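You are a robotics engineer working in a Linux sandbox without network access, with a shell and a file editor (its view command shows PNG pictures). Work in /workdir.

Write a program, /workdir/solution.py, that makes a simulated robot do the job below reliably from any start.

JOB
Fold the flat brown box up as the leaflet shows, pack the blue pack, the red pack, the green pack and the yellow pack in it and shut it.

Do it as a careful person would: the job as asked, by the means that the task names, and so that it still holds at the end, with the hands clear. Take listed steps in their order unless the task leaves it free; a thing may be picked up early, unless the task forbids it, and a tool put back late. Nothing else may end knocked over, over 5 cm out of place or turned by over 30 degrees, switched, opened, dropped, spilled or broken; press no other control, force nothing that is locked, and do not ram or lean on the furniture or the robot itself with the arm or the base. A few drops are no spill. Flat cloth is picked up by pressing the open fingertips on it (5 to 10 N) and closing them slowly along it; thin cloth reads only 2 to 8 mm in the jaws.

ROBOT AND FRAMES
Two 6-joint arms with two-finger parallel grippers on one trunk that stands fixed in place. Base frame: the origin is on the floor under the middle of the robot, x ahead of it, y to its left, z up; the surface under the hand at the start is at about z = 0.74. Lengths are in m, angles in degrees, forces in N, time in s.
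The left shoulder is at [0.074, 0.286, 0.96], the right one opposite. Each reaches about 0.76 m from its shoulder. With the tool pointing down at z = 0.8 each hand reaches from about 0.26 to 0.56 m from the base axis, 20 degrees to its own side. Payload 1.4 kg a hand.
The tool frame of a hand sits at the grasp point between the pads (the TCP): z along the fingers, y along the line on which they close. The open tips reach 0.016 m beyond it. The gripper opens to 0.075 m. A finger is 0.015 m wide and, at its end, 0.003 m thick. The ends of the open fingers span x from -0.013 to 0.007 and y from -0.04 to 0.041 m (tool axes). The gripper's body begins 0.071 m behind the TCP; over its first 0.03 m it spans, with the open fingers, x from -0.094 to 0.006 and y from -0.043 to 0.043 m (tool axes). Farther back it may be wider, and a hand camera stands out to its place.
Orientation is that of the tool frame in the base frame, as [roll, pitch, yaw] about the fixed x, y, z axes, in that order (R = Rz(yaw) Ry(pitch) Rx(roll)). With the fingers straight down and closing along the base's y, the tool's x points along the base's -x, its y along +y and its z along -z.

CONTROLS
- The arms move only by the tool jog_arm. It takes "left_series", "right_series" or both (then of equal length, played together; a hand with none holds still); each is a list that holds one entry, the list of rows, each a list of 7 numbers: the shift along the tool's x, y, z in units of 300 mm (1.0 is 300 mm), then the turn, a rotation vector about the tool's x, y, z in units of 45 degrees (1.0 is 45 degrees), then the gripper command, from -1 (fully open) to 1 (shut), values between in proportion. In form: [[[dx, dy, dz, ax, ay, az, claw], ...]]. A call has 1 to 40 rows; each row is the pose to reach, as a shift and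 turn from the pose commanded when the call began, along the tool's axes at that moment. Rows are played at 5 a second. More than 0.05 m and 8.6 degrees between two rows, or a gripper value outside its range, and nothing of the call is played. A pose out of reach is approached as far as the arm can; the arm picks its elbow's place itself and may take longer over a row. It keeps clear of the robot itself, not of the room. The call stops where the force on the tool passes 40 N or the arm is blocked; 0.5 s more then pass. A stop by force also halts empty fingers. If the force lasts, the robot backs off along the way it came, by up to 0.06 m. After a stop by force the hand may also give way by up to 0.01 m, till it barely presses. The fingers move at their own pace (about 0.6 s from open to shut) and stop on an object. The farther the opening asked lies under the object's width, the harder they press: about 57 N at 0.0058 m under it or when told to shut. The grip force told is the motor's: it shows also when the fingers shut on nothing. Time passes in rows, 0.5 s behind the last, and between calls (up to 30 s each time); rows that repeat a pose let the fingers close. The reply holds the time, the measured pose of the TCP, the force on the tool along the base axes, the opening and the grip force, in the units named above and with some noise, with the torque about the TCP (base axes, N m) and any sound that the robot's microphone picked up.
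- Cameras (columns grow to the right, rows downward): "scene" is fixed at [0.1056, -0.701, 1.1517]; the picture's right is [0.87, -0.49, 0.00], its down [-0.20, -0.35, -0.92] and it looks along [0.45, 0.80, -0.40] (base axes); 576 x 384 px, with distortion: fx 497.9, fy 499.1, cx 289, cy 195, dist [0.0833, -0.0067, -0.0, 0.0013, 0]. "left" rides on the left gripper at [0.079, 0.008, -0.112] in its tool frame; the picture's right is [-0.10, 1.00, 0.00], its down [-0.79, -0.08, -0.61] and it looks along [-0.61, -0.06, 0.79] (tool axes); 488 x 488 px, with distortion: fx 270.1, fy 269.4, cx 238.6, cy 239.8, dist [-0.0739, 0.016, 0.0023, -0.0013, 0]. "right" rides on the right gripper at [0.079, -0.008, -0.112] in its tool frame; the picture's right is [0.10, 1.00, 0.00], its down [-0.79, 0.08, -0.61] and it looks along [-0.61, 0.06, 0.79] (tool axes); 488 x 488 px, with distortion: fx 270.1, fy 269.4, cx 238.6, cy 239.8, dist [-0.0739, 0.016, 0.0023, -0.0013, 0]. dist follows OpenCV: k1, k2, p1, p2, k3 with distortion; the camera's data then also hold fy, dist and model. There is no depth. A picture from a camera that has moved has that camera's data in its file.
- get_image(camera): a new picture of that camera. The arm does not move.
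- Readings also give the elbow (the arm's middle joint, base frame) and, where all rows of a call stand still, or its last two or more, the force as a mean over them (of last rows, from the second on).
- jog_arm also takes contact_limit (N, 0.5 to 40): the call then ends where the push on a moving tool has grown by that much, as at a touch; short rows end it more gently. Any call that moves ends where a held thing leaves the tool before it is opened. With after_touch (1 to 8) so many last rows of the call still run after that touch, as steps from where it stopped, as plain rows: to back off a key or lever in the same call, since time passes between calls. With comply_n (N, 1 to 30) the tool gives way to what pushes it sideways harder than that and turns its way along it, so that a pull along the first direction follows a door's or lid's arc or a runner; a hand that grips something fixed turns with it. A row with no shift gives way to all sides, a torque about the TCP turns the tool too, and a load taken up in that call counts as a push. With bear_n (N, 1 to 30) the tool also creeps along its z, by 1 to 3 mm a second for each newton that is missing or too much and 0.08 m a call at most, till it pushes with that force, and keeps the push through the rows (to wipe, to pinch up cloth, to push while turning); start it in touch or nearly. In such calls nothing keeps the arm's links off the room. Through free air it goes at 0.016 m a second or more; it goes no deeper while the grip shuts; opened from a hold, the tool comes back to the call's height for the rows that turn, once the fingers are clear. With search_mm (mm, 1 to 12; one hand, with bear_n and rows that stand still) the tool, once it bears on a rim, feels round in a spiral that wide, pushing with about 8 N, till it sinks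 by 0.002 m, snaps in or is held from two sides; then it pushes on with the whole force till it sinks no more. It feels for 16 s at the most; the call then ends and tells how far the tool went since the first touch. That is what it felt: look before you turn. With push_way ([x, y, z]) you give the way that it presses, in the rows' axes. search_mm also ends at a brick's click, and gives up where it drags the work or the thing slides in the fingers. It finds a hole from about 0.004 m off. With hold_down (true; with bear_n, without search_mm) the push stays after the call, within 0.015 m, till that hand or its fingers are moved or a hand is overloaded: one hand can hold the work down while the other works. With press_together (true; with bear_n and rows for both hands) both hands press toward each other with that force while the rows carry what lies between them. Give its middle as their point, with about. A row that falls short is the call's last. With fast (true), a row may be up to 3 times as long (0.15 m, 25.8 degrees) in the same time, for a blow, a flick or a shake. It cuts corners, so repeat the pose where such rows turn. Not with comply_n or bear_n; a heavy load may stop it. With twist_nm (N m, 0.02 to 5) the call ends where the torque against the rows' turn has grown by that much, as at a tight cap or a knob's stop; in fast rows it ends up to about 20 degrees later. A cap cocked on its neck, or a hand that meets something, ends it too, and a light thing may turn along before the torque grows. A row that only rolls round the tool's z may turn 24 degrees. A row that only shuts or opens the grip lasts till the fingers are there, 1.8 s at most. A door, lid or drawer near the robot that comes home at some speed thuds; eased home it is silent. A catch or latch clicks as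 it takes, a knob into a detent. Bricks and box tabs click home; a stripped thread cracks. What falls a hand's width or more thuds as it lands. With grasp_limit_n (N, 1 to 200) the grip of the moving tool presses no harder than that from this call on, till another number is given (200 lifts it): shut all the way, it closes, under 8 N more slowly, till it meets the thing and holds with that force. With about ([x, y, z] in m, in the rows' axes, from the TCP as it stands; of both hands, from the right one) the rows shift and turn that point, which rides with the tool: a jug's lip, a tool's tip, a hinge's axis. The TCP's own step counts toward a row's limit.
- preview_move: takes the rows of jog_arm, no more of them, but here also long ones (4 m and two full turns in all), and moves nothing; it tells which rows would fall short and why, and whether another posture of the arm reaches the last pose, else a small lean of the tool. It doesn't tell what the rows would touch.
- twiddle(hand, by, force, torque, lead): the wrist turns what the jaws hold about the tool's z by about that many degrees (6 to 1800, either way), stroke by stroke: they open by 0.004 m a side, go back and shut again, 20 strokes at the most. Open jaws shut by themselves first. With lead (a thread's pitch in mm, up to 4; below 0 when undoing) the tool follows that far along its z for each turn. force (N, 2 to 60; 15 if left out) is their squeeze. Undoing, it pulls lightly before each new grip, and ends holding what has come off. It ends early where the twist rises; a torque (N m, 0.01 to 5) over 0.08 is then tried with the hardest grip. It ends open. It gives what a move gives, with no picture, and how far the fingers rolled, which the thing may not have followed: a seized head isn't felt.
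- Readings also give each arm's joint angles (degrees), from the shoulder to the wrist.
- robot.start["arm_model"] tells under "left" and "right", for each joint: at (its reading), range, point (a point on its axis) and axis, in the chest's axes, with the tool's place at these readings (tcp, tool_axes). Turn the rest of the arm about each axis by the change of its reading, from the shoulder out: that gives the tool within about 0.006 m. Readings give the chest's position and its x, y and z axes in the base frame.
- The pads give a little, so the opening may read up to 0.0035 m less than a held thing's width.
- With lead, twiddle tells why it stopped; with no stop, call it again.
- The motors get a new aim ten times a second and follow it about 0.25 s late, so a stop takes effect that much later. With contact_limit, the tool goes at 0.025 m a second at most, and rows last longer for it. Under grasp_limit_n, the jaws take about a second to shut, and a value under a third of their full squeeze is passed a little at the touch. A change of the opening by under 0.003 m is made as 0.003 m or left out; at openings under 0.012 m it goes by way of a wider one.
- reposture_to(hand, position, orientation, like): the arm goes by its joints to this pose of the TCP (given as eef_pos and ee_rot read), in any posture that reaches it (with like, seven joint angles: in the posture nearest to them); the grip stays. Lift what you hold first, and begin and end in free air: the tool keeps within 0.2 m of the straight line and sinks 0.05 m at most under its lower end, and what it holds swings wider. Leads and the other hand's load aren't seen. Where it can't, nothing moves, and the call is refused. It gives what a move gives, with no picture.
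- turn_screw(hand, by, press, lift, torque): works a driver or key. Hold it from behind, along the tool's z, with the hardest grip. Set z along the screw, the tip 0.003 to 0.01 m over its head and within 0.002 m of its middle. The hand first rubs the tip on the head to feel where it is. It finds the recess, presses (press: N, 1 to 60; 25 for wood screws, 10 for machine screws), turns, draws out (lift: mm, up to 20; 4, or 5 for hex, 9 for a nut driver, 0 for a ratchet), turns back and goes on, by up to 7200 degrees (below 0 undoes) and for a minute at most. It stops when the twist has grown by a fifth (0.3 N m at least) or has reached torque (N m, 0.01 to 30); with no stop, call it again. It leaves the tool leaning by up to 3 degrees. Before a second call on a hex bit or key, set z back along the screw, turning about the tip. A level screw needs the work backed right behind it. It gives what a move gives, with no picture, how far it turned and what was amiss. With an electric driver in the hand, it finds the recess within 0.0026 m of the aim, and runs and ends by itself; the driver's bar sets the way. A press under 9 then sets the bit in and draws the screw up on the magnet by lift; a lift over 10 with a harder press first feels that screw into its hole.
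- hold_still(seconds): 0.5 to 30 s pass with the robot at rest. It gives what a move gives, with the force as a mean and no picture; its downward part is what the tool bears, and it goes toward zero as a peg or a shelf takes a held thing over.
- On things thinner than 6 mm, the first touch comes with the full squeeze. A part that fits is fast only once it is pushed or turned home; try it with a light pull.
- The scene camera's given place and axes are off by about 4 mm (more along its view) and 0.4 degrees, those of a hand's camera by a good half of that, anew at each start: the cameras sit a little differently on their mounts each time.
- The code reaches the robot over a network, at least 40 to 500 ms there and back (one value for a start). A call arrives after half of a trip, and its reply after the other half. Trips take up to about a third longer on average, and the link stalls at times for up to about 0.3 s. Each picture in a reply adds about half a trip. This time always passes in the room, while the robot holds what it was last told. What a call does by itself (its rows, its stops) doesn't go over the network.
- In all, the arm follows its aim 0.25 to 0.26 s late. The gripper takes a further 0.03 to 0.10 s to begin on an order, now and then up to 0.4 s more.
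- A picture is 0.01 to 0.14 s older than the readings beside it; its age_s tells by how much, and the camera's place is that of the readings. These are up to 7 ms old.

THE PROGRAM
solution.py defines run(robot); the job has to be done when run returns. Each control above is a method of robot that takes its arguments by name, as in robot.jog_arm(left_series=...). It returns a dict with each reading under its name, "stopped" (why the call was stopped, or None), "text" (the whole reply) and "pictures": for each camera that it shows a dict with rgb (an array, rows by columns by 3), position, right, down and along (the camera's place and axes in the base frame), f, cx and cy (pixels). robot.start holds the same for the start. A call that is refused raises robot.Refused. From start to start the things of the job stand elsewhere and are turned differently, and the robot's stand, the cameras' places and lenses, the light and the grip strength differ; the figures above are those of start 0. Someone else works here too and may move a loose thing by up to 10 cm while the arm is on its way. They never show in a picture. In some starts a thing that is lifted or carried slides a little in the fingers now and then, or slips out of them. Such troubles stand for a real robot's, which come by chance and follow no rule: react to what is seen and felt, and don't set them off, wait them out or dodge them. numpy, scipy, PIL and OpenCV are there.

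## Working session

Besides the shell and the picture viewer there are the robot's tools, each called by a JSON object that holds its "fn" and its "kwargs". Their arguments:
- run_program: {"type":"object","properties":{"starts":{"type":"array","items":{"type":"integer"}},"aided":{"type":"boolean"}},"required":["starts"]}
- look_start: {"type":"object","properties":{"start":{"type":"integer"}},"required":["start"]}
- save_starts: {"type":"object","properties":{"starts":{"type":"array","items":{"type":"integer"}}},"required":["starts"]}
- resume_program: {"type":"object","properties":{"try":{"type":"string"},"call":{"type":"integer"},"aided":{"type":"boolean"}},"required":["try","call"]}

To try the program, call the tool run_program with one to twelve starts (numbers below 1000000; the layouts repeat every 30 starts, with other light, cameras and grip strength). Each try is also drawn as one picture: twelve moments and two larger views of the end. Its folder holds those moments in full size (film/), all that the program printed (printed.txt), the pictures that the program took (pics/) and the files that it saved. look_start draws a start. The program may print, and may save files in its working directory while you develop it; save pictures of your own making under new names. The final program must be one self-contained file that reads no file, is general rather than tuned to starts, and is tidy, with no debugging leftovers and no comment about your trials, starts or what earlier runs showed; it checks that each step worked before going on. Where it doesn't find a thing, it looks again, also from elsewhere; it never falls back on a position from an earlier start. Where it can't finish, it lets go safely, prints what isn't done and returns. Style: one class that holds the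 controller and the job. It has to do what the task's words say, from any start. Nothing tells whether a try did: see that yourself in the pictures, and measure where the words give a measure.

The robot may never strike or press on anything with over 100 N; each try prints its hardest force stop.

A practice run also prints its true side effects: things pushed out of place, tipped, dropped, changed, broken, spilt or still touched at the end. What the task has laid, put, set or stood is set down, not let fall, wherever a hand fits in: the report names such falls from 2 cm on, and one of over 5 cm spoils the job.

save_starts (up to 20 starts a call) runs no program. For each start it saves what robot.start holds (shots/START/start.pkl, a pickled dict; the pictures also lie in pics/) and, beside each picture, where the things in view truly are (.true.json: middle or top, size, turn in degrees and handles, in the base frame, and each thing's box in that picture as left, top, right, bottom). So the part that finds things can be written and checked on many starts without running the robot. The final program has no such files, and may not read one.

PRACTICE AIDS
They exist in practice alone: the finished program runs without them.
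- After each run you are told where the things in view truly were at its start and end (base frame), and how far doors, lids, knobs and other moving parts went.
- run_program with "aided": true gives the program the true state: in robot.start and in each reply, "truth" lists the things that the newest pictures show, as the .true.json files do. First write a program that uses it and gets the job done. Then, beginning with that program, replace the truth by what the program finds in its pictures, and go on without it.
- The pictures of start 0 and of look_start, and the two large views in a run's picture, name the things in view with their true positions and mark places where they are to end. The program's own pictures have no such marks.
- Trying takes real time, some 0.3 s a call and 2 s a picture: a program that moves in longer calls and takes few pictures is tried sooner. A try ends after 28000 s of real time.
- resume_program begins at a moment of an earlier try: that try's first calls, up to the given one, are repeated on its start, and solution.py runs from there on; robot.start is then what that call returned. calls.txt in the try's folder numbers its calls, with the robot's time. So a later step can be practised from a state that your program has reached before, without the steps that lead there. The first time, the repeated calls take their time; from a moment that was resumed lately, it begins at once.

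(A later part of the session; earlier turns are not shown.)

```bash
cd /workdir; sed -n 800,1160p dev/core.py
```

```text
    def land(self, hand, site, inside, height, press):
        """Set the open hand down across a crease; gives the waypoints that end the way."""
        first = min(inside, .03)
        above, now = self.straddle(site, first, -3, lift=height), self.pose(hand)
        if np.linalg.norm(above[0] - now[0]) > .05 or np.linalg.norm(above[1] - now[1]) > .6:
            self.swing(hand, *self.straddle(site, first, -3, lift=height + .01)[:3])
        self.move(**{hand: [self.straddle(site, first, -3, lift=lift) for lift in (height, height - .005, .022)] + [
            self.straddle(site, inside, -3, lift=lift) for lift in (.014, .01)]}, step=.012)
        return [self.straddle(site, inside, -3, lift=lift) for lift in (.006, .004, .002, 0)] + [
            self.straddle(site, inside, -3, press=press, share=0)]

    def pinch(self, hand, name, furthest=180, squeeze=16, press=29, pull=3):
        """Press the fingers on a flap's edge and on the panel inside it, and tilt the edge up."""
        site, most = self.site(hand, name)
        inside = .068 - CREASES[name][1] * cos(self.fold(name))
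        least = (inside + CARD) * sin(furthest) / sin(furthest - most)
        ways = self.land(hand, site, inside, .065, press)
        ways += [self.straddle(site, inside, -3, .066, 0, max(least, .043), press, .5)] * 4
        ways += [self.straddle(site, inside, tilt, .066 - tilt * .0003, 0, least, press, 1, min(pull, tilt / 2))
                 for tilt in np.linspace(3, most, 7)]
        self.move(**{hand: ways}, hold=5, degrees=7, grasp_limit_n=squeeze)
        self.note(hand, 'top')
        ways = [self.straddle(site, inside, most, width, press=18)
                for width in np.linspace(self.opening(hand), WIDE, 5)[1:]]
        self.move(**{hand: ways + [self.straddle(site, inside, most / 2, press=10), self.straddle(site, inside, 5),
                                   self.straddle(site, inside, 0, lift=.06)]}, hold=1)

    def flatten(self, hand, name, press=27):
        """Fold a raised flap right over, so that it stays upright when let go."""
        site, _ = self.site(hand, name)
        length = CREASES[name][1]
        inside = min(.069 - length * cos(self.fold(name)), length + .008)
        last = inside - .026
        ways = self.land(hand, site, inside, .06, press)
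        ways += [self.straddle(site, inside, 24, width, press=press, pull=3) for width in np.linspace(WIDE, last, 11)]
        self.move(**{hand: ways}, hold=2, grasp_limit_n=25)
        self.note(hand, 'closed')
        for tilt in (16, 8) if 'side' in name else (16, 8, 2):
            self.move(**{hand: self.straddle(site, inside, tilt, last, press=press, share=.3, pull=4)},
                      hold=3)
            self.note(hand, 'flat')
        ways = [self.straddle(site, inside, 24, width, press=20) for width in (last, .035, .05, .065, WIDE)]
        self.move(**{hand: ways + [self.straddle(site, inside, 10, press=10), self.straddle(site, inside, 0),
                                   self.straddle(site, inside, 0, lift=.06)]}, hold=1)

    def crease(self, hand, name, goal, furthest=180):
        """Fold a flap, no further than furthest, till it stays up at the goal angle when let go."""
        if self.fold(name) > goal:
            return
        flattened = 0
        self.bent |= {name} | {flap for flap in FLAPS if PANELS[flap][0] == name}
        if name == 'inner wall':
            self.state[FOLD['wall top']] = np.radians(7)
        for _ in range(9):
            if furthest < 180:
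                self.attempt(self.pinch, hand, name, furthest + 8 * flattened)
                flattened += self.fold(name) > goal * .6
            elif self.fold(name) < 48:
                self.attempt(self.pinch, hand, name)
            else:
                flattened += self.attempt(self.flatten, hand, name)
            self.survey(hand, [name])
            self.note(hand, 'measured')
            if flattened > 1 or self.fold(name) > goal and (flattened or furthest < 180):
                return
        raise Trouble('the %s does not stay up' % name)

    # ---------------------------------------------------------------- ears

    def sweep(self, hand, name, anchors, path, press=22):
        """Stand on the card with one fingertip and swing an ear round with the other."""
        end, outward = PANELS[name][1], PANELS[PANELS[name][0]][1]
        sense = -np.cross(outward, end)[2]

        def waypoint(point, lift=0., load=0.):
            span = self.at(*(outward * point[0] + end * point[1] + Z * 4.2)) - stand
            width, across = min(np.linalg.norm(span), WIDE), unit(unit(span) + Z * .085)
            axes = turn(across * sense, point[2]) @ tool_axes(np.cross(across, np.cross(across, Z)), across * sense)
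            return (stand + across * width / 2 + Z * lift, axes, width,
                    np.r_[-load * Z, np.cross(-across * width / 2, -load * Z)])

        for anchor in anchors:
            stand = self.at(*(outward * anchor[0] + end * anchor[1] + Z * 4.2))
            if all(self.posture(hand, *waypoint(point)[:2], margin=.05) is not None for point in path):
                break
        self.swing(hand, *waypoint(path[0], .065)[:3])
        self.move(**{hand: [waypoint(path[0], lift) for lift in (.06, .05, .04, .03, .02, .01)]})
        ways = [waypoint(path[0], lift) for lift in (.006, .003, 0)] + [waypoint(path[0], 0, press)]
        for a, b in zip(path, path[1:]):
            ways += [waypoint(point, 0, press) for point in np.linspace(a, b, 4)[1:]]
        self.move(**{hand: ways}, hold=10, grasp_limit_n=14)
        self.note(hand, 'swept')
        ways = [waypoint(point, 0, press) for point in path[:0:-1]]
        self.move(**{hand: ways + [waypoint(path[1]), waypoint(path[1], .06), (None, None, WIDE)]}, hold=2)

    def fold_ear(self, hand, name, goal=72):
        end, outward = PANELS[name][1], PANELS[PANELS[name][0]][1]
        for _ in range(6):
            if self.fold(name) > goal:
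                return
            if self.fold(name) < 32:
                self.square(hand, PANELS[name][0])
                out = max(45 * cos(self.fold(PANELS[name][0])) - 6, 0) * np.array([1, .5, 0])
                anchors, path = FIRST_SWEEP[0] + out[:2], FIRST_SWEEP[1] + np.outer((1, .7, .5, .3, .3), out)
            else:
                anchors, path = SECOND_SWEEP
            self.attempt(self.sweep, hand, name, anchors, path[int(self.fold(name) > 65):None if goal > 80 else 6])
            self.survey(hand, [name], outward * 70 + end * 65 + Z * 40, .21)
            self.note(hand, 'measured')
        if self.fold(name) < goal:
            raise Trouble('the %s does not stay folded in' % name)

    def square(self, hand, side, least=78):
        """Set a side upright again that leans out."""
        if self.fold(side) < least:
            self.attempt(self.slide, hand, side, np.zeros(3), 0)
            self.survey(hand, [side])
            self.note(hand, 'measured')

    # ---------------------------------------------------------------- moving the box on the table

    def stance(self, hand, places, along, across, leans=(0, 10, 20, 30)):
        """Tool axes near the wanted ones with which a hand reaches all the places."""
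        away = unit((places[0] - self.arm[hand]['points'][0]) * [1, 1, 0])
        for lean in leans:
            for way in across:
                axes = tool_axes(turn(np.cross(away, Z), lean) @ along, way)
                if all(self.posture(hand, place, axes, margin=.1) is not None for place in places):
                    return axes
        raise Trouble('the %s hand does not reach %s' % (hand, places[0].round(3)))

    def slide(self, hand, side, shift, angle):
        """Take the box by a side and slide it over the table, turning it about its middle."""
        centre, outward = self.at(0, 0), PANELS[side][1]
        spin = turn(Z, angle)
        for lean, flip in [(lean, flip) for lean in (0, 12, -12, 24, -24) for flip in (1, -1)]:
            grip = self.at(*(outward * 97.5 + Z * 20))
            axes = turn(self.way(X), lean) @ tool_axes(-Z, flip * self.way(X))
            end = centre + shift + spin @ (grip - centre)
            ways = [(grip + Z * .05, axes), (grip, axes), (end - Y * shift[1] / 2, spin @ axes), (end, spin @ axes)]
            if all(self.posture(hand, *way, margin=.15) is not None for way in ways):
                break
        self.swing(hand, *ways[0], .06)
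        self.move(**{hand: ways[1]}, step=.012)
        self.move(**{hand: (None, None, 0)}, hold=7, grasp_limit_n=30)
        self.note(hand, 'gripped')
        if self.opening(hand) > .008 or self.pose(hand)[0][2] > grip[2] + .015:
            raise Trouble('the %s is not in the fingers' % side)
        self.move(**{hand: ways[2:]}, step=.015, degrees=4, hold=1)
        self.note(hand, 'slid')
        self.move(**{hand: [(None, None, .06), (None,), (end + Z * .07, None, WIDE)]})
        self.state[BOX] += shift[0], shift[1], np.radians(angle)

    def bring(self, y, slack=.02):
        """Slide the box square to the robot, to its place for the work that comes next.

        A long turn is made there, in strokes, and so that the lid passes on the robot's side.
        """
        for _ in range(8):
            shift = np.array([self.station, y, TABLE]) - self.at(0, 0)
            angle = 90 - (np.degrees(self.state[BOX][2]) + 90) % 360
            if abs(shift[0]) < .014 and abs(shift[1]) < slack and abs(angle) < 5:
                return
            if abs(angle) > 60:
                angle = 0 if np.linalg.norm(shift) > .05 else np.sign(angle) * 60
            side = max(self.bent & set(SIDES), key=lambda side: self.way(PANELS[side][1]) @ [-1, .3, 0])
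            self.attempt(self.slide, 'left', side, shift, angle)
            self.survey('left', [side])
            self.note('left', 'measured')
        raise Trouble('the box does not slide into place')

    # ---------------------------------------------------------------- the front wall

    def pin(self, hand, x, y, way, press, lean=40):
        """Hold the floor down with both fingertips, the hand leaning one way."""
        spot = self.at(x, y, 3) + Z * .004
        axes = self.stance(hand, [spot + Z * .07, spot], -cos(lean) * Z - sin(lean) * way, [np.cross(way, Z)])
        self.swing(hand, spot + Z * .08, axes, .04)
        self.move(**{hand: [(spot + Z * lift,) for lift in (.07, .012, .006, .002)]
                     + [(spot, None, None, press * (.06 * X - Z))]}, step=.012, hold=1)
        self.note(hand, 'pinned')

    def roll(self, hand, place=-56):
        """Lift the front wall by its far end, curl that over the ears and squeeze the two walls together."""
        def waypoint(out, up, tilt, width, push=0., press=0., opening=None):
            outward = self.way(-Y)
            across = cos(tilt) * outward - sin(tilt) * Z
            axes = turn(across, np.interp(tilt, (10, 40), (35, 20))) @ tool_axes(
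                -sin(tilt) * outward - cos(tilt) * Z, -across)
            force = -push * outward - press * Z
            return (self.at(place, -74 - out, up) + across * width / 2, axes, width if opening is None else opening,
                    np.r_[force, np.cross(-across * width / 2, force)])

        wall = self.fold('front wall')
        if wall < 25 or self.fold('inner wall') < 60:
            self.swing(hand, *waypoint(110, 70, 40, .003)[:3], hold=2)
            self.move(**{hand: [waypoint(110, 20, 40, .003), waypoint(108, 6, 40, .003)]}, step=.012)
            self.note(hand, 'down')
            self.move(**{hand: [waypoint(*way) for way in (
                (85, 7, 40, .003, 1, -1), (78, 15, 40, .003, 2, -2), (71, 29, 40, .003, 2.5, -2),
                (61, 44, 38, .01, 2.5, -2), (46, 58, 34, .03, 2, -1), (27, 69, 30, .046, 2, 0), (6, 75, 28, .05, 2, 0),
                (-14, 75, 26, .05, 2, 2))]}, step=.006)
            curl = CURL
        else:
            self.swing(hand, *waypoint(-25, 112, 30, WIDE)[:3], hold=2)
            out = 51 * cos(wall) - 57
            self.move(**{hand: [waypoint(out, 107, 30, WIDE), waypoint(out, 38 * sin(wall) + 37, 30, WIDE),
                                waypoint(-53, 76, 30, WIDE, 2.5), waypoint(-63, 77, 30, WIDE, 4.5)]}, step=.008, hold=2)
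            curl = (-33, 61, 30, .04, 2), *CURL[2:]
        self.note(hand, 'lifted')
        press = 6
        for way in curl:
            for tries in range(3):
                goal = waypoint(way[0] + 2 * tries, *way[1:], press)
                self.move(**{hand: goal}, step=.006, degrees=3, hold=2, grasp_limit_n=40)
                self.note(hand, 'roll %.0f' % press)
                high = (self.pose(hand)[0] - goal[0])[2]
                press = np.clip(press + 300 * high, 3, 15)
                if high < .005:
                    break
            if high > .012:
                raise Trouble('the inner wall is stuck on the ears')
        self.move(**{hand: waypoint(-7, 19, 0, .009, 0, 5, 0)}, hold=7)
        self.note(hand, 'squeezed')
        self.mark('squeezed')

    def assume(self, **folds):
        for name, degrees in folds.items():
            self.state[FOLD[name.replace('_', ' ')]] = np.radians(degrees)

    def press_home(self):
        """While the right hand holds the two walls together, press on their top till the tabs click."""
        self.assume(front_wall=90, wall_top=57, inner_wall=122, left_side=88, right_side=88,
                    left_front_ear=90, right_front_ear=90)
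        tip, axes = self.pose('left', self.joints['left'])
        self.move(left=[(tip - axes[:, 2] * .015, None, None, np.zeros(3)), (tip - axes[:, 2] * .11,),
                        (self.at(72, 60, 110),)])
        self.move(right=(None, None, 0, -10 * Z))
        for lean, x in product((8, 14, 0, 22), (55, 65, 45, 75)):
            axes = turn(self.way(X), -lean) @ turn(Z, -20) @ tool_axes(-Z, self.way(X))
            if self.allowed('left', self.at(x, -76, 51), axes, -30 * Z):
                break
        self.note('left', 'chosen %s %s' % (lean, x))
        self.move(left=(self.at(x, -66, 100), axes, .018), hold=2)
        self.measure([self.view('left')])
        self.note('left', 'measured')
        grip, down = self.pose('right', self.joints['right'])[0], .06 * X - Z
        for y, gap in ((-73, .011), (-75.5, .013), (-70.5, .012)):
            spot = self.at(x, y, 51)
            self.move(left=[(spot + Z * .012,), (spot,), (spot, None, None, 16 * down)], step=.005, hold=2)
            self.note('left', 'press')
            self.move(right=(None, None, gap, -12 * Z), hold=6, grasp_limit_n=7)
            self.move(right=(None, None, 0), hold=10)
            self.note('right', 'eased')
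            for press in range(19, 32, 3):
                self.move(left=(spot, None, None, press * down), hold=5)
                self.note('left', 'press %d' % press)
                if self.clicks:
                    return
            self.move(left=(spot, None, None, 10 * down))
            self.move(right=[(None, None, .014, np.zeros(3)), (grip,), (None, None, 0)], hold=8, grasp_limit_n=40)
            self.move(right=(None, None, 0, -10 * Z), left=[(spot, None, None, np.zeros(3))])
            self.move(left=(spot + Z * .015,), step=.005)

    def lock_front(self):
        """Roll the front wall over the ears and press its tabs home."""
        for _ in range(4):
            for side in SIDES:
                self.square('left', side, 81)
            for ear in FRONT_EARS:
                if self.fold(ear) < 68 and self.fold('front wall') < 25:
                    self.fold_ear('left', ear)
            if self.fold('front wall') + self.fold('inner wall') < 12:
                self.crease('left', 'inner wall', 12, 65)
            self.bring(.19, .012)
            self.park('left')
            self.calibrate('right')
            self.park('right')
            self.mark('before roll')
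            self.clicks = 0
            try:
                self.pin('left', -12, 25, self.way(Y), 24)
                self.roll('right')
                self.press_home()
            except Trouble as trouble:
                self.note(trouble, 'trouble')
            self.stand_back()
            self.bent |= {'front wall'}
            if self.clicks:
                self.assume(wall_top=90, inner_wall=90)
                self.survey('left', ['front wall'], (0, 30))
            else:
                self.assume(wall_top=22, inner_wall=70)
                self.survey('left', ['front wall', 'inner wall'], (0, 30))
            self.note('left', 'measured')
            if self.fold('front wall') > 80:
                self.assume(front_wall=90, wall_top=90, inner_wall=90, left_side=89, right_side=89,
                            left_front_ear=90, right_front_ear=90)
                self.bent -= {'front wall', 'wall top', 'inner wall', *FRONT_EARS}
                return
        raise Trouble('the front wall does not lock')

    # ---------------------------------------------------------------- the back wall and the lid

    def on_lid(self, wall, lid, x, out, depth):
        """A point out along the lid and depth inside it (mm), with the lid's length and inward ways."""
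        along = cos(wall + lid) * self.way(Y) + sin(wall + lid) * Z
        inward = np.cross(self.way(X), along)
        hinge = self.at(x, 74 + 45 * cos(wall), 1.5 + 45 * sin(wall))
        return hinge + (along * out + inward * depth) / 1000, along, inward

    def lift_back(self, hand):
        """Take the lid by a wing close to its crease and swing the back wall upright with it."""
        def waypoint(wall, push=0., opening=None, lift=0):
            point, _, inward = self.on_lid(wall, 0, 86, 48, 15 + lift)
            return point, turn(self.way(X), np.interp(wall, (0, 55, 92), (-10, 0, 35))) @ tool_axes(
                -Z, self.way(X)), opening, push * inward

        self.swing(hand, *waypoint(0, 0, .05, 60)[:3])
        self.move(**{hand: waypoint(0)}, step=.012)
        self.move(**{hand: (None, None, 0)}, hold=9, grasp_limit_n=10)
        self.move(**{hand: [waypoint(wall, 3.5) for wall in (*range(10, 90, 10), 92)]}, step=.008, hold=15)
        self.note(hand, 'upright')
        self.move(**{hand: [waypoint(80, 2), waypoint(65, 1), waypoint(52), (None, None, .04)]}, step=.01, hold=3)
        self.move(**{hand: (self.pose(hand)[0] + Z * .11,)})

    def raise_back(self):
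        """Crease the back wall, so that it stays half up with the lid."""
        for _ in range(3):
            for ear in BACK_EARS:
                if self.fold(ear) < 83:
                    self.fold_ear('left', ear, 83)
            self.bring(.19, .012)
            self.mark('before lift')
            self.bent |= {'back wall'}
            try:
                self.swing('left', self.at(86, 167, 130), tool_axes(-Z, X))
                self.pin('right', -30, 10, self.way(-Y), 18, 42)
                self.lift_back('left')
                self.move(right=[(None, None, None, np.zeros(3)), (self.at(-30, -30, 70),), (self.at(-30, -80, 110),)])
            except Trouble as trouble:
                self.note(trouble, 'trouble')
                self.stand_back()
            self.park('right')
            self.assume(back_wall=41)
            self.survey('left', ['back wall'], (0, 30))
            self.note('left', 'measured')
            if self.fold('back wall') > 30:
                return
        raise Trouble('the back wall does not stay up')

    def facing(self, hand, lean):
        """Tool axes for a hand that leans away from the front wall and closes across it."""
        return self.stance(hand, [self.at(0, -56, 57)], sin(lean) * self.way(Y) - cos(lean) * Z,
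                           (self.way(Y), self.way(-Y)))

    def brace(self, hand):
        """Lay the shut fingers across the top of the front wall, so that the box stays put."""
        self.swing(hand, self.at(0, -75, 105), self.facing(hand, 70), .003)
        self.move(**{hand: [(self.at(0, -56, 70),), (self.at(0, -54, 52),), (self.at(0, -54, 48),),
```

```bash
cd /workdir; sed -n 1160,1510p dev/core.py
```

```text
        self.move(**{hand: [(self.at(0, -56, 70),), (self.at(0, -54, 52),), (self.at(0, -54, 48),),
                            (None, None, None, -12 * Z)]}, step=.008, hold=2, grasp_limit_n=40)

    def strays(self, hand):
        """How far the fingertips are from where they were sent, in mm along the box's axes."""
        return (self.pose(hand)[0] - self.pose(hand, self.joints[hand])[0]) @ self.frames()['floor'][0] * 1000

    def close_lid(self):
        """Push the lid over from behind with one hand while the other steers its flap inside."""
        def push(wall, lid, tilt, force=0., drag=0., out=65, off=0):
            point, along, inward = self.on_lid(wall, lid, 0, out, -3 - off)
            across = cos(tilt) * self.way(Y) - sin(tilt) * Z
            axes = turn(across, -.4 * tilt) @ tool_axes(np.cross(across, self.way(X)), across)
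            return point, axes, .003, force * inward + drag * along

        def tuck(y, z, force=0.):
            return self.at(0, y, z), self.facing('right', 25), .003, force * (self.way(Y) + .4 * Z)

        def lid_angle():
            _, y, z = (self.pose('left')[0] - self.at(0, 74, 46.5)) @ self.frames()['floor'][0]
            return np.degrees(np.arctan2(-y, z)) + 2

        wall, lid, flap = self.fold('back wall'), self.fold('lid'), min(self.fold('lid flap'), 70)
        aim = goal = np.interp(flap, (35, 60), (72, 64))
        self.brace('right')
        self.note('right', 'braced')
        self.swing('left', *push(wall, lid, 35, out=175, off=42)[:3], hold=2)
        self.move(left=[push(wall, lid, 45, out=135, off=36), push(wall, lid, 45, out=90, off=18)])
        self.note('left', 'behind')
        self.move(left=[push(max(wall, 55), lid, 45, 1, out=72), push(max(wall, 75), min(lid + 3, 40), 38, 2)]
                  + [push(90, angle, 22, 3, 1) for angle in np.linspace(min(lid + 10, 45), aim - 5, 4)],
                  step=.008, hold=1)
        self.note('left', 'over')
        aim -= 5
        for _ in range(3):
            if abs(goal - lid_angle()) > 2:
                aim += np.clip(goal - lid_angle(), -10, 10)
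                self.move(left=push(90, aim, 22, 3, 1), step=.004, hold=1)
                self.note('left', 'over %.0f %.0f' % (aim, lid_angle()))
        lid = lid_angle()
        if abs(lid - goal) > 7:
            raise Trouble('the lid does not come over')
        edge = 74 - 138 * sin(lid) - 36.6 * sin(lid + flap)
        level = max(26.5 + 138 * cos(lid) + 36.6 * cos(lid + flap), 56)
        self.move(right=[(self.at(0, -54, 51), None, None, np.zeros(3)), (self.at(0, -112, 56),),
                         tuck(edge - 28, level)], step=.01, hold=2)
        self.note('right', 'before')
        self.move(left=[push(90, aim, 22, 3, 1), push(90, aim + 2, 22, 6, 3)],
                  right=[tuck(edge + 2, level), tuck(-50, level - 4, 5)], step=.005, hold=2)
        self.note('right', 'folded')
        _, y, z = self.strays('right')
        if y > 18 or y < -25:
            raise Trouble('the flap is not caught')
        force = 5 - y / 7
        self.move(right=tuck(-50, level - 4, force), step=.005, hold=2)
        self.note('right', 'folded')
        self.move(left=push(90, 82, 22, 18, 3), right=tuck(-56, 53, force + .5), step=.003, hold=3)
        self.note('right', 'entered')
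        self.note('left', 'entered %.0f' % lid_angle())
        self.move(left=[push(90, 82, 22, 12, 2), push(90, 84, 22, 9, 1), push(90, 91, 22, 11)],
                  right=[tuck(-59, 55, 3), tuck(-72, 72), tuck(-110, 110)], step=.006, hold=3)
        self.note('left', 'pressed')
        self.move(left=[push(90, 90, 22), push(90, 90, 22, off=80)], step=.01)

    # ---------------------------------------------------------------- the packs

    def sight(self, view, name, tolerance=1.):
        """Fit a pack's shape to its colour in a picture. Tells whether it was seen."""
        def misses(guess, size):
            corners = CORNERS * size @ rotation(Z * guess[2]).T + [*guess[:2], TABLE]
            miss = (project(view, eye, corners) @ around).max(0) - extent
            return np.where(miss > 0, np.log1p(np.abs(miss)), miss)

        (length, width, height), (low, high), (rim, core), _ = PACKS[name]
        eye, around = self.eye(view), np.array([cos(np.arange(0, 360, 10)), sin(np.arange(0, 360, 10))])
        hue = cv2.cvtColor(view['colour'], cv2.COLOR_RGB2HSV)[..., 0]
        vivid = np.ptp(view['colour'], axis=2) / (view['colour'].max(2) + 25)
        fits = []
        for least in (rim, (rim + core) / 2):
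            mask = ((hue - low) % 360 < high - low) & (vivid > least)
            count, parts = cv2.connectedComponents(cv2.dilate(mask.astype('u1'), np.ones((5, 5), 'u1')))
            for part in np.flatnonzero(np.bincount(parts[mask & (vivid > core)], minlength=count) > 5):
                pixels = np.argwhere(mask & (parts == part))[:, ::-1]
                ray = eye[1] @ np.r_[(pixels.mean(0) - [view['cx'], view['cy']]) / view['f'], 1]
                spot = eye[0] + ray * (TABLE + height / 2 - eye[0][2]) / min(ray[2], -.01)
                if not (.2 < spot[0] < .85 and -.5 < spot[1] < .55):
                    continue
                extent, scale = (pixels @ around).max(0), np.sqrt(1 + np.ptp(pixels, axis=0).max() / 60)
                for (size, handicap), yaw in product((((length, width, height), 0), ((length, height, width), .25),
                                                      ((width, height, length), .3)), (0, 1, 2)):
                    fit = least_squares(misses, np.r_[spot[:2], yaw], args=(size,), x_scale=(.01, .01, .3), max_nfev=12)
                    fits.append((np.sqrt(np.mean(fit.fun ** 2)) / scale + handicap, fit.x, size))
        miss, (x, y, yaw), size = min(fits, key=lambda fit: fit[0], default=(9, (0, 0, 0), None))
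        self.note(miss, 'miss')
        if miss < tolerance:
            self.packs[name] = np.array([x, y, TABLE]), rotation(Z * yaw), np.array(size)
        return miss < tolerance

    def crowding(self, name, points):
        """How near points come to the box and to the other packs that are as tall as they are low."""
        things = [pack for other, pack in self.packs.items() if other != name]
        things.append((self.at(0, 0), self.frames()['floor'][0], np.array([.2, .155, .05])))
        gap = .03
        for centre, spin, size in things:
            local = (points - centre) @ spin
            beyond = np.linalg.norm(np.maximum(np.abs(local[:, :2]) - size[:2] / 2, 0), axis=1)
            gap = min(gap, beyond[local[:, 2] < size[2] + .006].min(initial=1))
        return 1 - gap / .03

    def grasps(self, hand, name, square):
        """Ways to take a pack from the table, the better ones first: fingertip place, axes and width.

        Unless the grasp has to be square to the pack, the hand may take it askew or by one end.
        """
        centre, spin, size = self.packs[name]
        options = []
        for quarter, skew, lean, shift in product(range(4), (0,) if square else (0, 20, -20, 40, -40),
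                                                  (0, 10, -10) if square else (0, 12, -12, 24, -24, 35, 45, 53),
                                                  (0,) if square or size[0] < .06 else (0, .033, -.033)):
            across = turn(Z, 90 * quarter + skew) @ spin[:, 1]
            width = size[1 - quarter % 2] / cos(skew) + .01 * abs(sin(skew))
            axes = turn(across, -lean) @ tool_axes(-Z, across)
            tip = centre + spin[:, 0] * shift + axes[:, 2] * [.008, .008, 0] + Z * (.003 + .006 * abs(sin(lean)))
            if width < .05:
                cost = abs(lean) / 30 + (skew / 25) ** 2 + abs(shift) * 30 + width * 60
                options.append((cost + 4 * self.crowding(name, tip + hand_shape(width + .024) @ axes.T) ** 2, tip, axes, width))
        for _, tip, axes, width in sorted(options, key=lambda option: option[0]):
            if self.reaches(hand, tip, axes):
                yield tip, axes, width

    def reaches(self, hand, tip, axes):
        """Whether a hand can come down to a pose from above, clear of the trunk."""
        return (tip - .1 * axes[:, 2])[0] > .22 and all(
            self.posture(hand, tip + Z * lift, axes, margin=.08) is not None for lift in (0, .07))

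    def route(self, hand, name, aside=False):
        """How a hand can carry a pack: the left into the box, the right to where the left reaches it, or aside.

        Gives the poses along the way, the width that is gripped and the pack's new pose; or None.
        """
        centre, spin, size = self.packs[name]
        for tip, axes, width in self.grasps(hand, name, hand == 'left'):
            if hand == 'left':
                across = self.way(Y)
                goals = [(self.at(*PACKS[name][3], 3),
                          np.degrees(np.arctan2(np.cross(axes[:, 1], across)[2], axes[:, 1] @ across)))]
            else:
                places = (product((0, .07, .14), (-.18, -.26, -.34)) if aside
                          else [(-.01, .02), (.03, .02), (-.04, .02), (0, -.02), (-.04, -.02), (-.04, -.06)])
                goals = [(np.array([self.station + x, y, TABLE]), angle)
                         for x, y in places for angle in range(-180, 181, 30)]
            costs = []
            for place, angle in goals:
                swivel = turn(Z, angle)
                shape = np.r_[tip - centre + hand_shape(width + .024) @ axes.T, PACK_RIM * (size + [.03, .05, 0]) @ spin.T]
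                away = unit((place - self.arm[hand]['points'][0]) * [1, 1, 0])
                costs.append(4 * self.crowding(name, place + shape @ swivel.T) + away @ swivel @ axes[:, 0] / 2
                             + abs(angle) / 200 - place[1] * 5 + abs(place[0] - self.station) * 3)
            for place, angle in [goals[i] for i in np.argsort(costs)[:60]]:
                ways = [(centre + (place - centre) * part + turn(Z, angle * part) @ (tip - centre),
                         turn(Z, angle * part) @ axes) for part in np.linspace(0, 1, 7)]
                if all(self.reaches(hand, *way) for way in ways[:0:-1]):
                    return ways, width, (place, turn(Z, angle) @ spin, size)
        return None

    def make_room(self, hand):
        other = HANDS[hand == 'left']
        if abs(self.pose(other)[0][1]) < .33:
            self.park(other)

    def find_pack(self, name):
        """Look for a pack where it last was, then all over the table."""
        spots = [self.packs.pop(name)[0][:2]] if name in self.packs else []
        for x, y in spots + [(.45, -.17), self.at(0, 0)[:2], (.62, -.12), (.45, 0), (.35, -.3), (.6, -.33), (.34, -.08)]:
            hand = 'left' if y > .05 else 'right'
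            self.make_room(hand)
            view = self.look(hand, np.array([x, y, TABLE]), .3)
            for other in PACKS:
                if other not in self.stowed:
                    self.sight(view, other, 1. if other == name else .7)
            if name in self.packs:
                return
        if not self.sight(self.view('scene'), name):
            raise Trouble('the %s pack is not to be seen' % name)

    def carry(self, hand, name, aside=False):
        """Take a pack, carry it low and set it down."""
        self.make_room(hand)
        if hand == 'left':
            self.survey(hand, spot=(0, 30))
        for _ in range(3):
            ways, width, goal = self.route(hand, name, aside) or give_up('the %s pack is out of reach' % name)
            tip, axes = self.pose(hand)
            if np.linalg.norm(ways[0][0] + Z * .07 - tip) < .03 and np.linalg.norm(ways[0][1] - axes) < .5:
                break
            self.swing(hand, ways[0][0] + Z * .075, ways[0][1], WIDE, hold=2)
            if not self.sight(self.view(hand), name):
                raise Trouble('the %s pack is not where it was' % name)
            self.note(name, 'pack')
        (tip, axes), lift = ways[0], Z * (.06 if hand == 'left' else .042)
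        self.move(**{hand: [(tip + Z * .055, axes, width + .024), (tip + Z * .012,), (tip + Z * .004,), (tip,)]},
                  step=.012, hold=1, grasp_limit_n=12)
        self.note(hand, 'down')
        self.move(**{hand: (None, None, 0)}, hold=8)
        self.note(hand, 'gripped')
        if self.opening(hand) < .012:
            raise Trouble('the %s pack was missed' % name)
        end = ways[-1][0] - Z * .001
        self.move(**{hand: [(tip + lift,)] + [(place + lift, tool) for place, tool in ways[1:]] + [(None,)]},
                  step=.025, degrees=8, carrying=True)
        self.note(hand, 'carried')
        self.packs[name] = goal
        self.move(**{hand: [(end + Z * .012,), (end + Z * .004,), (end,)]}, step=.012, hold=1, carrying=True)
        self.note(hand, 'set')
        loose = self.opening(hand) + .012
        self.move(**{hand: [(None, None, loose), (None,), (None,), (end + Z * .085,), (None, None, WIDE)]}, hold=3)
        if not self.sight(self.view(hand), name):
            raise Trouble('the %s pack is not where it was put' % name)
        self.note(name, 'pack')

    def clear_table(self):
        """Move packs aside that lie where the front wall is to be rolled."""
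        for name in PACKS:
            for _ in range(3):
                if name not in self.packs:
                    self.find_pack(name)
                centre, spin, size = self.packs[name]
                rim = centre + PACK_RIM * size @ spin.T
                if not np.any((np.abs(rim[:, 0] - self.station + .03) < .16) & (rim[:, 1] > -.125)):
                    break
                if not self.attempt(self.carry, 'right', name, True):
                    self.find_pack(name)
        self.park('right')

    def lies_inside(self, name, slack):
        """Whether a pack lies clear of the box's walls, and within slack of its own place."""
        centre, spin, size = self.packs[name]
        floor, origin = self.frames()['floor']
        corners = (centre + CORNERS * size @ spin.T - origin) @ floor
        return (np.all(np.abs(corners[:, :2] - [0, .004]) < [.088, .064])
                and np.linalg.norm(centre - self.at(*PACKS[name][3])) + .04 * abs(spin[:, 0] @ floor[:, 1]) * (size[0] > .06) < slack)

    def stow(self, name):
        """Put a pack in the box."""
        sure = name in self.packs
        for tries in range(9):
            if not sure:
                self.find_pack(name)
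            if self.lies_inside(name, .018 if tries < 5 else 1):
                self.stowed.add(name)
                return
            sure = self.attempt(self.carry, 'left' if self.route('left', name) else 'right', name)
        raise Trouble('the %s pack is not in the box' % name)

    def shut(self):
        """Close the lid till it stays down by itself."""
        if 'lid' not in self.bent:
            self.survey('left', spot=(0, 30))
            self.bring(.19, .015)
            self.bent |= {'lid'}
        for _ in range(4):
            self.mark('before close')
            try:
                self.close_lid()
            except Trouble as trouble:
                self.note(trouble, 'trouble')
                self.withdraw('right')
                self.withdraw('left')
                self.attempt(self.lift, 'left')
            self.park('right')
            self.call('hold_still', seconds=3)
            views = [self.look('left', self.at(0, 20, 30), .3), self.view('scene')]
            self.find_lid(views)
            self.note('left', 'measured')
            if self.fold('back wall') + self.fold('lid') > 173:
                return
        raise Trouble('the lid does not stay shut')

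    def lift(self, hand):
        tip = self.pose(hand)[0]
        self.move(**{hand: (tip + Z * max(TABLE + .22 - tip[2], 0),)})

    def find_lid(self, views):
        """Measure the back wall and the lid, whose angles depend on each other."""
        trials = []
        for wall, lid in product(range(40, 91, 10), range(0, 91, 10)):
            self.assume(back_wall=wall, lid=lid)
            trials.append((sum(self.overlap(view, self.state) for view in views), wall, lid))
        _, wall, lid = max(trials)
        self.assume(back_wall=wall, lid=lid)
        if not self.measure(views, ['lid']):
            self.survey('left', ['back wall', 'lid'], (0, 30))

    # ---------------------------------------------------------------- the job

    def find_box(self):
        views = [self.view(camera, picture) for camera, picture in self.robot.start['pictures'].items()]
        self.state[BOX] = .47, .12, 0
        self.search(views, .25, range(0, 360, 4))
        self.park('left')
        self.calibrate('right')
        self.park('right')
        self.calibrate('left')
        self.station = min(self.state[BOX][0], .43)

    def fold_sides(self):
        near, far = sorted(SIDES, key=lambda side: self.way(PANELS[side][1])[0])
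        self.crease('left', near, 74)
        self.bring(.3)
        self.calibrate('left')
        self.crease('left', far, 74)

    def fold_ears(self):
        for ear in BACK_EARS + FRONT_EARS:
            self.bring(.3)
            self.fold_ear('left', ear, 83 if ear in BACK_EARS else 72)

    def fold_lid_flaps(self):
        for wing in WINGS:
            self.crease('left', wing, 88)
        self.crease('left', 'lid flap', 60, 130)

    def manage(self, step):
        """Do a step of the job; where it fails, stand back and look at the box anew. Tells whether it is done."""
        try:
            step()
            return True
        except Trouble as trouble:
            print('Interrupted, as %s.' % trouble)
            self.stand_back()
            self.attempt(self.survey, 'left', (), (0, 30))
            return False

    def work(self):
        steps = [('find the box', self.find_box), ('fold the sides up', self.fold_sides),
                 ('fold the ears in', self.fold_ears), ('clear the table', self.clear_table),
                 ('lock the front wall', self.lock_front), ('fold the wings and the flap', self.fold_lid_flaps),
                 ('raise the back wall', self.raise_back),
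                 *[('pack the %s pack' % name, partial(self.stow, name)) for name in PACKS], ('shut the lid', self.shut)]
        for i, (words, step) in enumerate(steps):
            if self.skip(words): continue
            if not any(self.manage(step) for _ in range(2)):
                print('Not done: %s.' % ', '.join(words for words, _ in steps[i:]))
                break
            self.mark('DONE ' + words)
        self.stand_back()
```

```bash
cd /workdir; cat s t o cn; ls runs | tail -12; cat runs/077_start9/out.txt | cut -c1-190 | head -60
```

```text
#!/bin/bash
# short summary of the last N runs
cd /workdir; for d in $(ls -d runs/${1:-$(ls runs | tail -1 | cut -c1-3)}*); do echo "## $d"; grep -E "${2:-DONE|TROUBLE|Stopped|call }" $d/out.txt | grep -vE "^ +call [0-9]+ None \['stops so far[^,]*(,[^']*)?'\]$" | sed -e "s/'stops so far[^']*'//" -e 's/  */ /g' | cut -c1-${3:-150} | head -${4:-60}; tail -4 $d/printed.txt | cut -c1-200; done
#!/bin/bash
# t RUN_startS from-regex [lines] [width] [drop]
sed -e "s/, 'stops so far[^']*'//;s/'stops so far[^']*'//" -e 's/  */ /g' -e 's/\[ /[/g' -e 's/ (the readings are from after the stop)//;s/; the commanded pose is now the measured one//' -e 's/ rot \[[^]]*\]//' /workdir/runs/$1/out.txt | grep -vE "^ call [0-9]+ (None \[\]$|stopped)" | sed -n "/$2/,\$p" | grep -vE "${5:-^NOTHING}" | head -${3:-40} | cut -c1-${4:-150}
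#!/bin/bash
# o [NNN] [width] [drop regex]
for d in /workdir/runs/${1:-$(ls /workdir/runs | tail -1 | cut -c1-3)}*; do echo "#### $d"; sed -e "s/, 'stops so far[^']*'//;s/'stops so far[^']*'//" -e 's/  */ /g' -e 's/\[ /[/g' -e 's/ (the readings are from after the stop)//;s/; the commanded pose is now the measured one//' $d/out.txt | grep -vE "^ call [0-9]+ None \[\]$" | grep -vE "${3:-^NOTHING}" | cut -c1-${2:-200}; tail -3 $d/printed.txt | cut -c1-200; done
#!/usr/bin/env python3
# cn RUN_startS mark -> call number incl. previews
import sys,re
L=[l for l in open('/workdir/runs/%s/calls.txt'%sys.argv[1]) if re.match(r'\s*\d+',l)]
n=0
for l in L:
    if 'preview' not in l: n+=1
    if n==int(sys.argv[2]): print(l[:100]); break
071_start22
072_start22
073_start22
074_start22
075_start12
075_start17
075_start2
075_start27
075_start5
075_start9
076_start2
077_start9
resumed /workdir/runs/075_start9/mark_451.pkl 940.7 940.9
===== shut the lid
MARK 451 before close t 940.7
braced 453 r tip [ -1.2 -55.4  47.4] err [-1.2 -1.4 -0.6] rot [-0.1  0.3  0.4] F [-2. -4. 15.] w 1.7 N 0.0
    454 true 0.439 0.195 1  LLW 100 LFE 90 IW 101 LBE 85 WT 78 FW 91 LS 89 RFE 90 RS 89
behind 456 l tip [ -7.  182.8  71.9] err [0. 0. 0.] rot [0. 0. 0.] F [1. 0. 0.] w 4.1 N 0.0
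    457 true 0.440 0.195 1  LF 55 LLW 100 IW 101 LBE 85 WT 78 RLW 92 BW 46 FW 91 LS 89 RS 89
over 458 l tip [-3.5 20.4 76.6] err [-3.5  0.6 -5.9] rot [ 0.3  0.9 -0.4] F [-0.  1.  2.] w 3.8 N 0.1
    459 true 0.440 0.195 1  LF 55 LLW 100 LFE 90 LID 63 IW 101 LBE 90 WT 78 RLW 92 BW 91 FW 91 LS 89 RBE 90
before 460 r tip [  -5.2 -106.8   53.3] err [0. 0. 0.] rot [0. 0. 0.] F [-2. -1. -0.] w 2.9 N 0.1
    461 true 0.438 0.147 -1  LF 55 LLW 100 LFE 90 LID 48 IW 101 LBE 89 WT 78 BW 84 FW 90 RBE 89
folded 462 r tip [ -0.2 -44.8  71.6] err [-0.2  5.2 10.4] rot [ 1.8  1.3 -0.5] F [-3. -7. -1.] w 2.6 N 0.1
    463 true 0.439 0.145 0  LF 91 LLW 100 LID 28 IW 101 LBE 90 WT 78 RLW 92 BW 89 FW 90 RBE 90
folded 464 r tip [ -0.1 -45.   71.4] err [-0.1  5.  10.3] rot [ 1.8  1.3 -0.6] F [-1. -6.  0.] w 2.6 N 0.1
    465 true 0.439 0.145 0  LF 91 LLW 100 LID 28 IW 101 LBE 90 WT 78 RLW 92 BW 89 FW 90 RBE 90
entered 466 r tip [  0.9 -32.5  70.5] err [ 0.9 23.5 17.5] rot [ 5.4 -1.   1.9] F [ 3.  1. -0.] w 2.9 N 0.1
    467 true 0.443 0.098 10  LF 62 LLW 100 LID 40 IW 101 LBE 87 WT 78 RLW 92 BW 58 RS 89 RBE 87
entered 118 467 l tip [-40.2  12.9  16.9] err [-40.2   2.8 -41.6] rot [ 3.   8.  -1.3] F [-0.  1.  1.] w 4.1 N 0.1
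    468 true 0.443 0.098 10  LF 62 LLW 100 LID 40 IW 101 LBE 87 WT 78 RLW 92 BW 59 RS 89 RBE 87
pressed 469 l tip [-30.   24.   13.2] err [-30.   15.1 -35.2] rot [ 5.3  5.8 -0.2] F [0. 0. 0.] w 4.1 N 0.1
    470 true 0.443 0.098 10  LF 62 LLW 100 LID 37 IW 101 LBE 87 WT 78 BW 59 FW 90 LS 89 RBE 87
    482 true 0.443 0.097 10  LF 61 LLW 100 LFE 90 LID 79 IW 101 LBE 85 WT 78 RLW 92 BW 20 FW 90 LS 89 RFE 90 RS 89 RBE 87
    est [0.94 0.95 0.88] [0.443 0.097] 10 FW 90 WT 90 IW 180 BW 24 LID 76 LF 70 LS 90 LFE 90 LBE 88 LLW 105 RS 86 RFE 90 RBE 84 RLW 92
MARK 482 before close t 991.4
braced 484 r tip [ -1.  -57.   45.7] err [-1.  -3.  -2.3] rot [-1.   0.8  0.2] F [-3. -1. 14.] w 2.3 N 0.2
    485 true 0.443 0.097 10  LF 61 LLW 100 LFE 90 LID 80 IW 101 LBE 85 WT 78 RLW 92 FW 90 LS 89 RS 89 RBE 87
behind 487 l tip [-12.3 110.  128.9] err [0. 0. 0.] rot [0. 0. 0.] F [-2. -1.  8.] w 19.7 N 2.7
    488 true 0.443 0.097 10  LF 104 LLW 100 LID 93 IW 101 LBE 85 WT 78 RLW 92 FW 91 LS 89 RS 89
over 489 l tip [ 2.4 14.2 81.4] err [ 2.4 -5.7 -1.2] rot [-1.2 -0.8 -0.4] F [-1.  2.  2.] w 4.1 N 0.0
    490 true 0.443 0.097 10  LF 62 LLW 114 LFE 90 LID 92 IW 101 LBE 160 WT 78 RLW 114 BW 63 FW 91 RS 89 RBE 159
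over 61 64 491 l tip [ 2.4 12.9 78.6] err [ 2.4 -5.6 -1.8] rot [-0.8 -0.7 -0.4] F [-1.  1.  1.] w 4.1 N 0.1
    492 true 0.443 0.097 10  LF 62 LLW 113 LFE 90 LID 94 IW 101 LBE 161 WT 78 RLW 114 BW 63 FW 91 RS 89 RBE 161
before 493 r tip [  -1.5 -104.9   60.4] err [0. 0. 0.] rot [0. 0. 0.] F [-3. -1.  0.] w 3.5 N 0.1
    494 true 0.446 0.077 9  LF 62 LLW 112 LFE 90 LID 98 IW 101 WT 78 RLW 113 BW 54 FW 90 RBE 159
folded 495 r tip [  0.7 -52.6  48.5] err [ 0.7 -2.6 -8.3] rot [-0.5  0.5  0.1] F [-2. -6. -4.] w 2.9 N 0.1
    496 true 0.446 0.077 9  LF 94 LLW 112 LFE 90 LID 98 IW 101 WT 78 RLW 113 BW 53 FW 90 RS 89
folded 497 r tip [  0.4 -51.4  48.5] err [ 0.4 -1.4 -8.3] rot [-0.5  0.5 -0. ] F [-1. -6. -5.] w 2.9 N 0.1
    498 true 0.446 0.077 9  LF 95 LLW 112 LFE 90 LID 98 IW 101 WT 78 RLW 113 BW 53 FW 90 RS 89
entered 499 r tip [ -1.4 -55.4  43.9] err [-1.4  0.6 -9.1] rot [-0.9  0.5  0.6] F [ 3. -4. -3.] w 2.9 N 0.1
    500 true 0.445 0.075 10  LF 58 LLW 113 LFE 90 LID 129 IW 101 WT 78 RLW 115 BW 24 FW 90 RBE 165
entered 81 500 l tip [-1.2 21.7 56.6] err [-1.2 11.7 -1.9] rot [2.3 0.4 0.5] F [-1.  9. 23.] w 4.1 N 0.0
    501 true 0.445 0.075 10  LF 58 LLW 113 LFE 90 LID 129 IW 101 WT 78 RLW 115 BW 24 FW 90 RBE 165
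pressed 502 l tip [-0.7 15.1 50.9] err [-0.7  6.2  2.5] rot [1.  0.4 0.7] F [-1.  4. 20.] w 3.8 N 0.0
    503 true 0.445 0.074 10  LF 48 LLW 114 LID 129 IW 101 LBE 172 WT 78 RLW 139 BW 33 FW 90 RBE 169
    509 true 0.446 0.065 11  LF 57 LLW 100 LFE 90 LID 78 IW 101 LBE 101 WT 78 RLW 100 BW 25 FW 90 LS 89 RFE 90 RS 89 RBE 100
    est [0.61 0.89] [0.443 0.084] 10 FW 90 WT 90 IW 180 BW 66 LID 44 LF 60 LS 90 LFE 90 LBE 88 LLW 105 RS 80 RFE 90 RBE 84 RLW 103
MARK 509 before close t 1037.3
braced 511 r tip [ -1.5 -57.2  42.6] err [-1.5 -3.2 -5.4] rot [-1.5  0.7  0.1] F [-4. -2. 13.] w 2.6 N 0.1
    512 true 0.446 0.065 11  LF 57 LLW 100 LFE 90 LID 78 IW 101 LBE 101 WT 78 FW 90 LS 89 RS 89 RBE 100
behind 514 l tip [ -5.9  81.8 125.5] err [0. 0. 0.] rot [0. 0. 0.] F [0. 1. 1.] w 2.0 N 1.1
    515 true 0.446 0.065 11  LF 57 LLW 100 LID 78 IW 101 LBE 101 WT 78 RLW 100 BW 25 FW 91 LS 89 RS 89
over 516 l tip [-0.1 13.1 80.1] err [-0.1 -6.7 -2.4] rot [-1.1 -0.1 -0.5] F [-1.  1.  2.] w 3.8 N 0.0
    517 true 0.446 0.066 11  LF 57 LLW 104 LFE 90 LID 104 IW 101 LBE 165 WT 78 RLW 105 BW 46 FW 91 LS 89 RS 89
before 518 r tip [  -2.4 -107.4   61.8] err [0. 0. 0.] rot [0. 0. 0.] F [-2. -1.  0.] w 3.8 N 0.0
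    519 true 0.448 0.057 9  LF 57 LLW 104 LFE 90 LID 105 IW 101 LBE 164 WT 78 RLW 105 BW 42 FW 90
folded 520 r tip [  1.6 -52.1  67. ] err [ 1.6 -2.1  2. ] rot [ 0.1  0.5 -0.4] F [-1. -7. -2.] w 3.5 N 0.1
    521 true 0.449 0.049 10  LF 74 LLW 104 LFE 90 LID 116 IW 101 LBE 163 WT 78 RLW 105 BW 24 FW 90
folded 522 r tip [  2.  -50.5  65.4] err [ 2.  -0.5  0.4] rot [ 0.1  0.6 -0.2] F [-2. -7. -2.] w 3.2 N 0.0
    523 true 0.449 0.048 10  LF 78 LLW 104 LFE 90 LID 116 IW 101 WT 78 RLW 105 BW 23 FW 90 RS 89
entered 524 r tip [  0.4 -64.   44.3] err [ 0.4 -8.  -8.7] rot [-1.3  0.4 -0. ] F [ 3. -7. -5.] w 2.9 N 0.0
```

```bash
cd /workdir; cat runs/076_start2/out.txt | cut -c1-190 | head -50; ls runs/077_start9/pics | head -40
```

```text
resumed /workdir/runs/075_start2/mark_435.pkl 1015.0 1015.7
===== shut the lid
MARK 435 before close t 1015.0
braced 437 r tip [  1.5 -56.   45.3] err [ 1.5 -2.  -2.7] rot [-0.6  0.4 -0.4] F [-3. -5. 13.] w 2.5 N 0.1
    438 true 0.433 0.196 -1  LLW 86 LBE 92 IW 100 WT 78 LFE 91 FW 91 BW 42 LS 89 RFE 90 RS 89
behind 440 l tip [ -3.3 186.6  67.6] err [0. 0. 0.] rot [0. 0. 0.] F [ 1.  2. -0.] w 4.0 N 0.0
    441 true 0.433 0.196 -1  LLW 86 LBE 92 LF 53 IW 100 WT 78 FW 91 BW 43 LS 89 RS 89 RLW 91
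over 442 l tip [-3.8 20.9 76.9] err [-3.8  1.1 -5.7] rot [0.1 1.  0. ] F [0. 2. 2.] w 4.0 N 0.1
    443 true 0.433 0.196 -1  LLW 86 LBE 92 LF 53 IW 100 LID 61 WT 78 LFE 91 FW 91 BW 91 LS 89 RBE 91 RLW 91
before 444 r tip [  -1.5 -104.9   64. ] err [0. 0. 0.] rot [0. 0. 0.] F [-2. -1. -0.] w 3.5 N 0.0
    445 true 0.433 0.190 -1  LLW 86 LBE 92 LF 53 IW 100 LID 61 WT 78 LFE 90 FW 90 BW 91 RBE 90
folded 446 r tip [ -1.3 -57.4  54.2] err [-1.3 -7.4 -9.3] rot [-1.1  1.2 -1.1] F [-2. -7. -4.] w 3.0 N 0.1
    447 true 0.433 0.190 -1  LLW 86 LBE 92 LF 98 IW 100 LID 60 WT 78 LFE 90 FW 90 BW 91 RBE 90
folded 448 r tip [ -1.4 -52.7  55.7] err [-1.4 -2.7 -7.9] rot [-0.8  1.  -1. ] F [-2. -7. -5.] w 3.0 N 0.0
    449 true 0.433 0.190 -1  LLW 86 LBE 92 LF 104 IW 100 LID 60 WT 78 LFE 90 FW 90 BW 91 RBE 90
entered 450 r tip [ -4.7 -56.1  43.3] err [-4.7 -0.1 -9.7] rot [-0.5  1.2  0. ] F [ 3. -3. -5.] w 2.5 N 0.1
    451 true 0.433 0.190 -1  LLW 87 LBE 92 LF 121 IW 100 LID 78 WT 78 LFE 90 FW 90 BW 91 LS 89 RBE 90
entered 82 451 l tip [-5.3 10.4 57.4] err [-5.3  0.3 -1.2] rot [-0.3  1.5  0.3] F [ 0.  7. 23.] w 3.7 N 0.1
    452 true 0.433 0.190 -1  LLW 87 LBE 92 LF 121 IW 100 LID 78 WT 78 LFE 90 FW 90 BW 91 LS 89 RBE 90
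pressed 453 l tip [-6.5  6.2 44.8] err [-6.5 -2.8 -3.5] rot [-0.6  2.   0.2] F [ 1.  1. 17.] w 3.5 N 0.1
    454 true 0.429 0.179 -3  LLW 88 LBE 90 LF 85 IW 101 LID 95 WT 78 FW 90 BW 88 LS 90 RS 90 RBE 90
    460 true 0.429 0.179 -3  LLW 88 LBE 90 LF 85 IW 101 LID 95 WT 78 LFE 90 FW 90 BW 88 LS 90 RFE 90 RS 90 RBE 90 RLW 91
    est [0.93 0.85] [0.424 0.175] -3 FW 90 WT 90 IW 180 BW 87 LID 90 LF 53 LS 89 LFE 90 LBE 83 LLW 105 RS 92 RFE 90 RBE 84 RLW 105
MARK 460 DONE shut the lid t 1067.9
    464 true 0.429 0.179 -3  LLW 88 LBE 90 LF 85 IW 101 LID 95 WT 78 LFE 90 FW 90 BW 88 LS 90 RS 90
506_scene.json
506_scene.png
509_right.json
509_right.png
512_left.json
512_left.png
514_left.json
514_left.png
516_right.json
516_right.png
518_right.json
518_right.png
520_right.json
520_right.png
522_right.json
522_right.png
523_left.json
523_left.png
525_left.json
525_left.png
530_left.json
530_left.png
531_scene.json
531_scene.png
533_left.json
533_left.png
534_scene.json
534_scene.png
536_left.json
536_left.png
537_scene.json
537_scene.png
540_right.json
540_right.png
543_left.json
543_left.png
545_left.json
545_left.png
547_left.json
547_left.png
```

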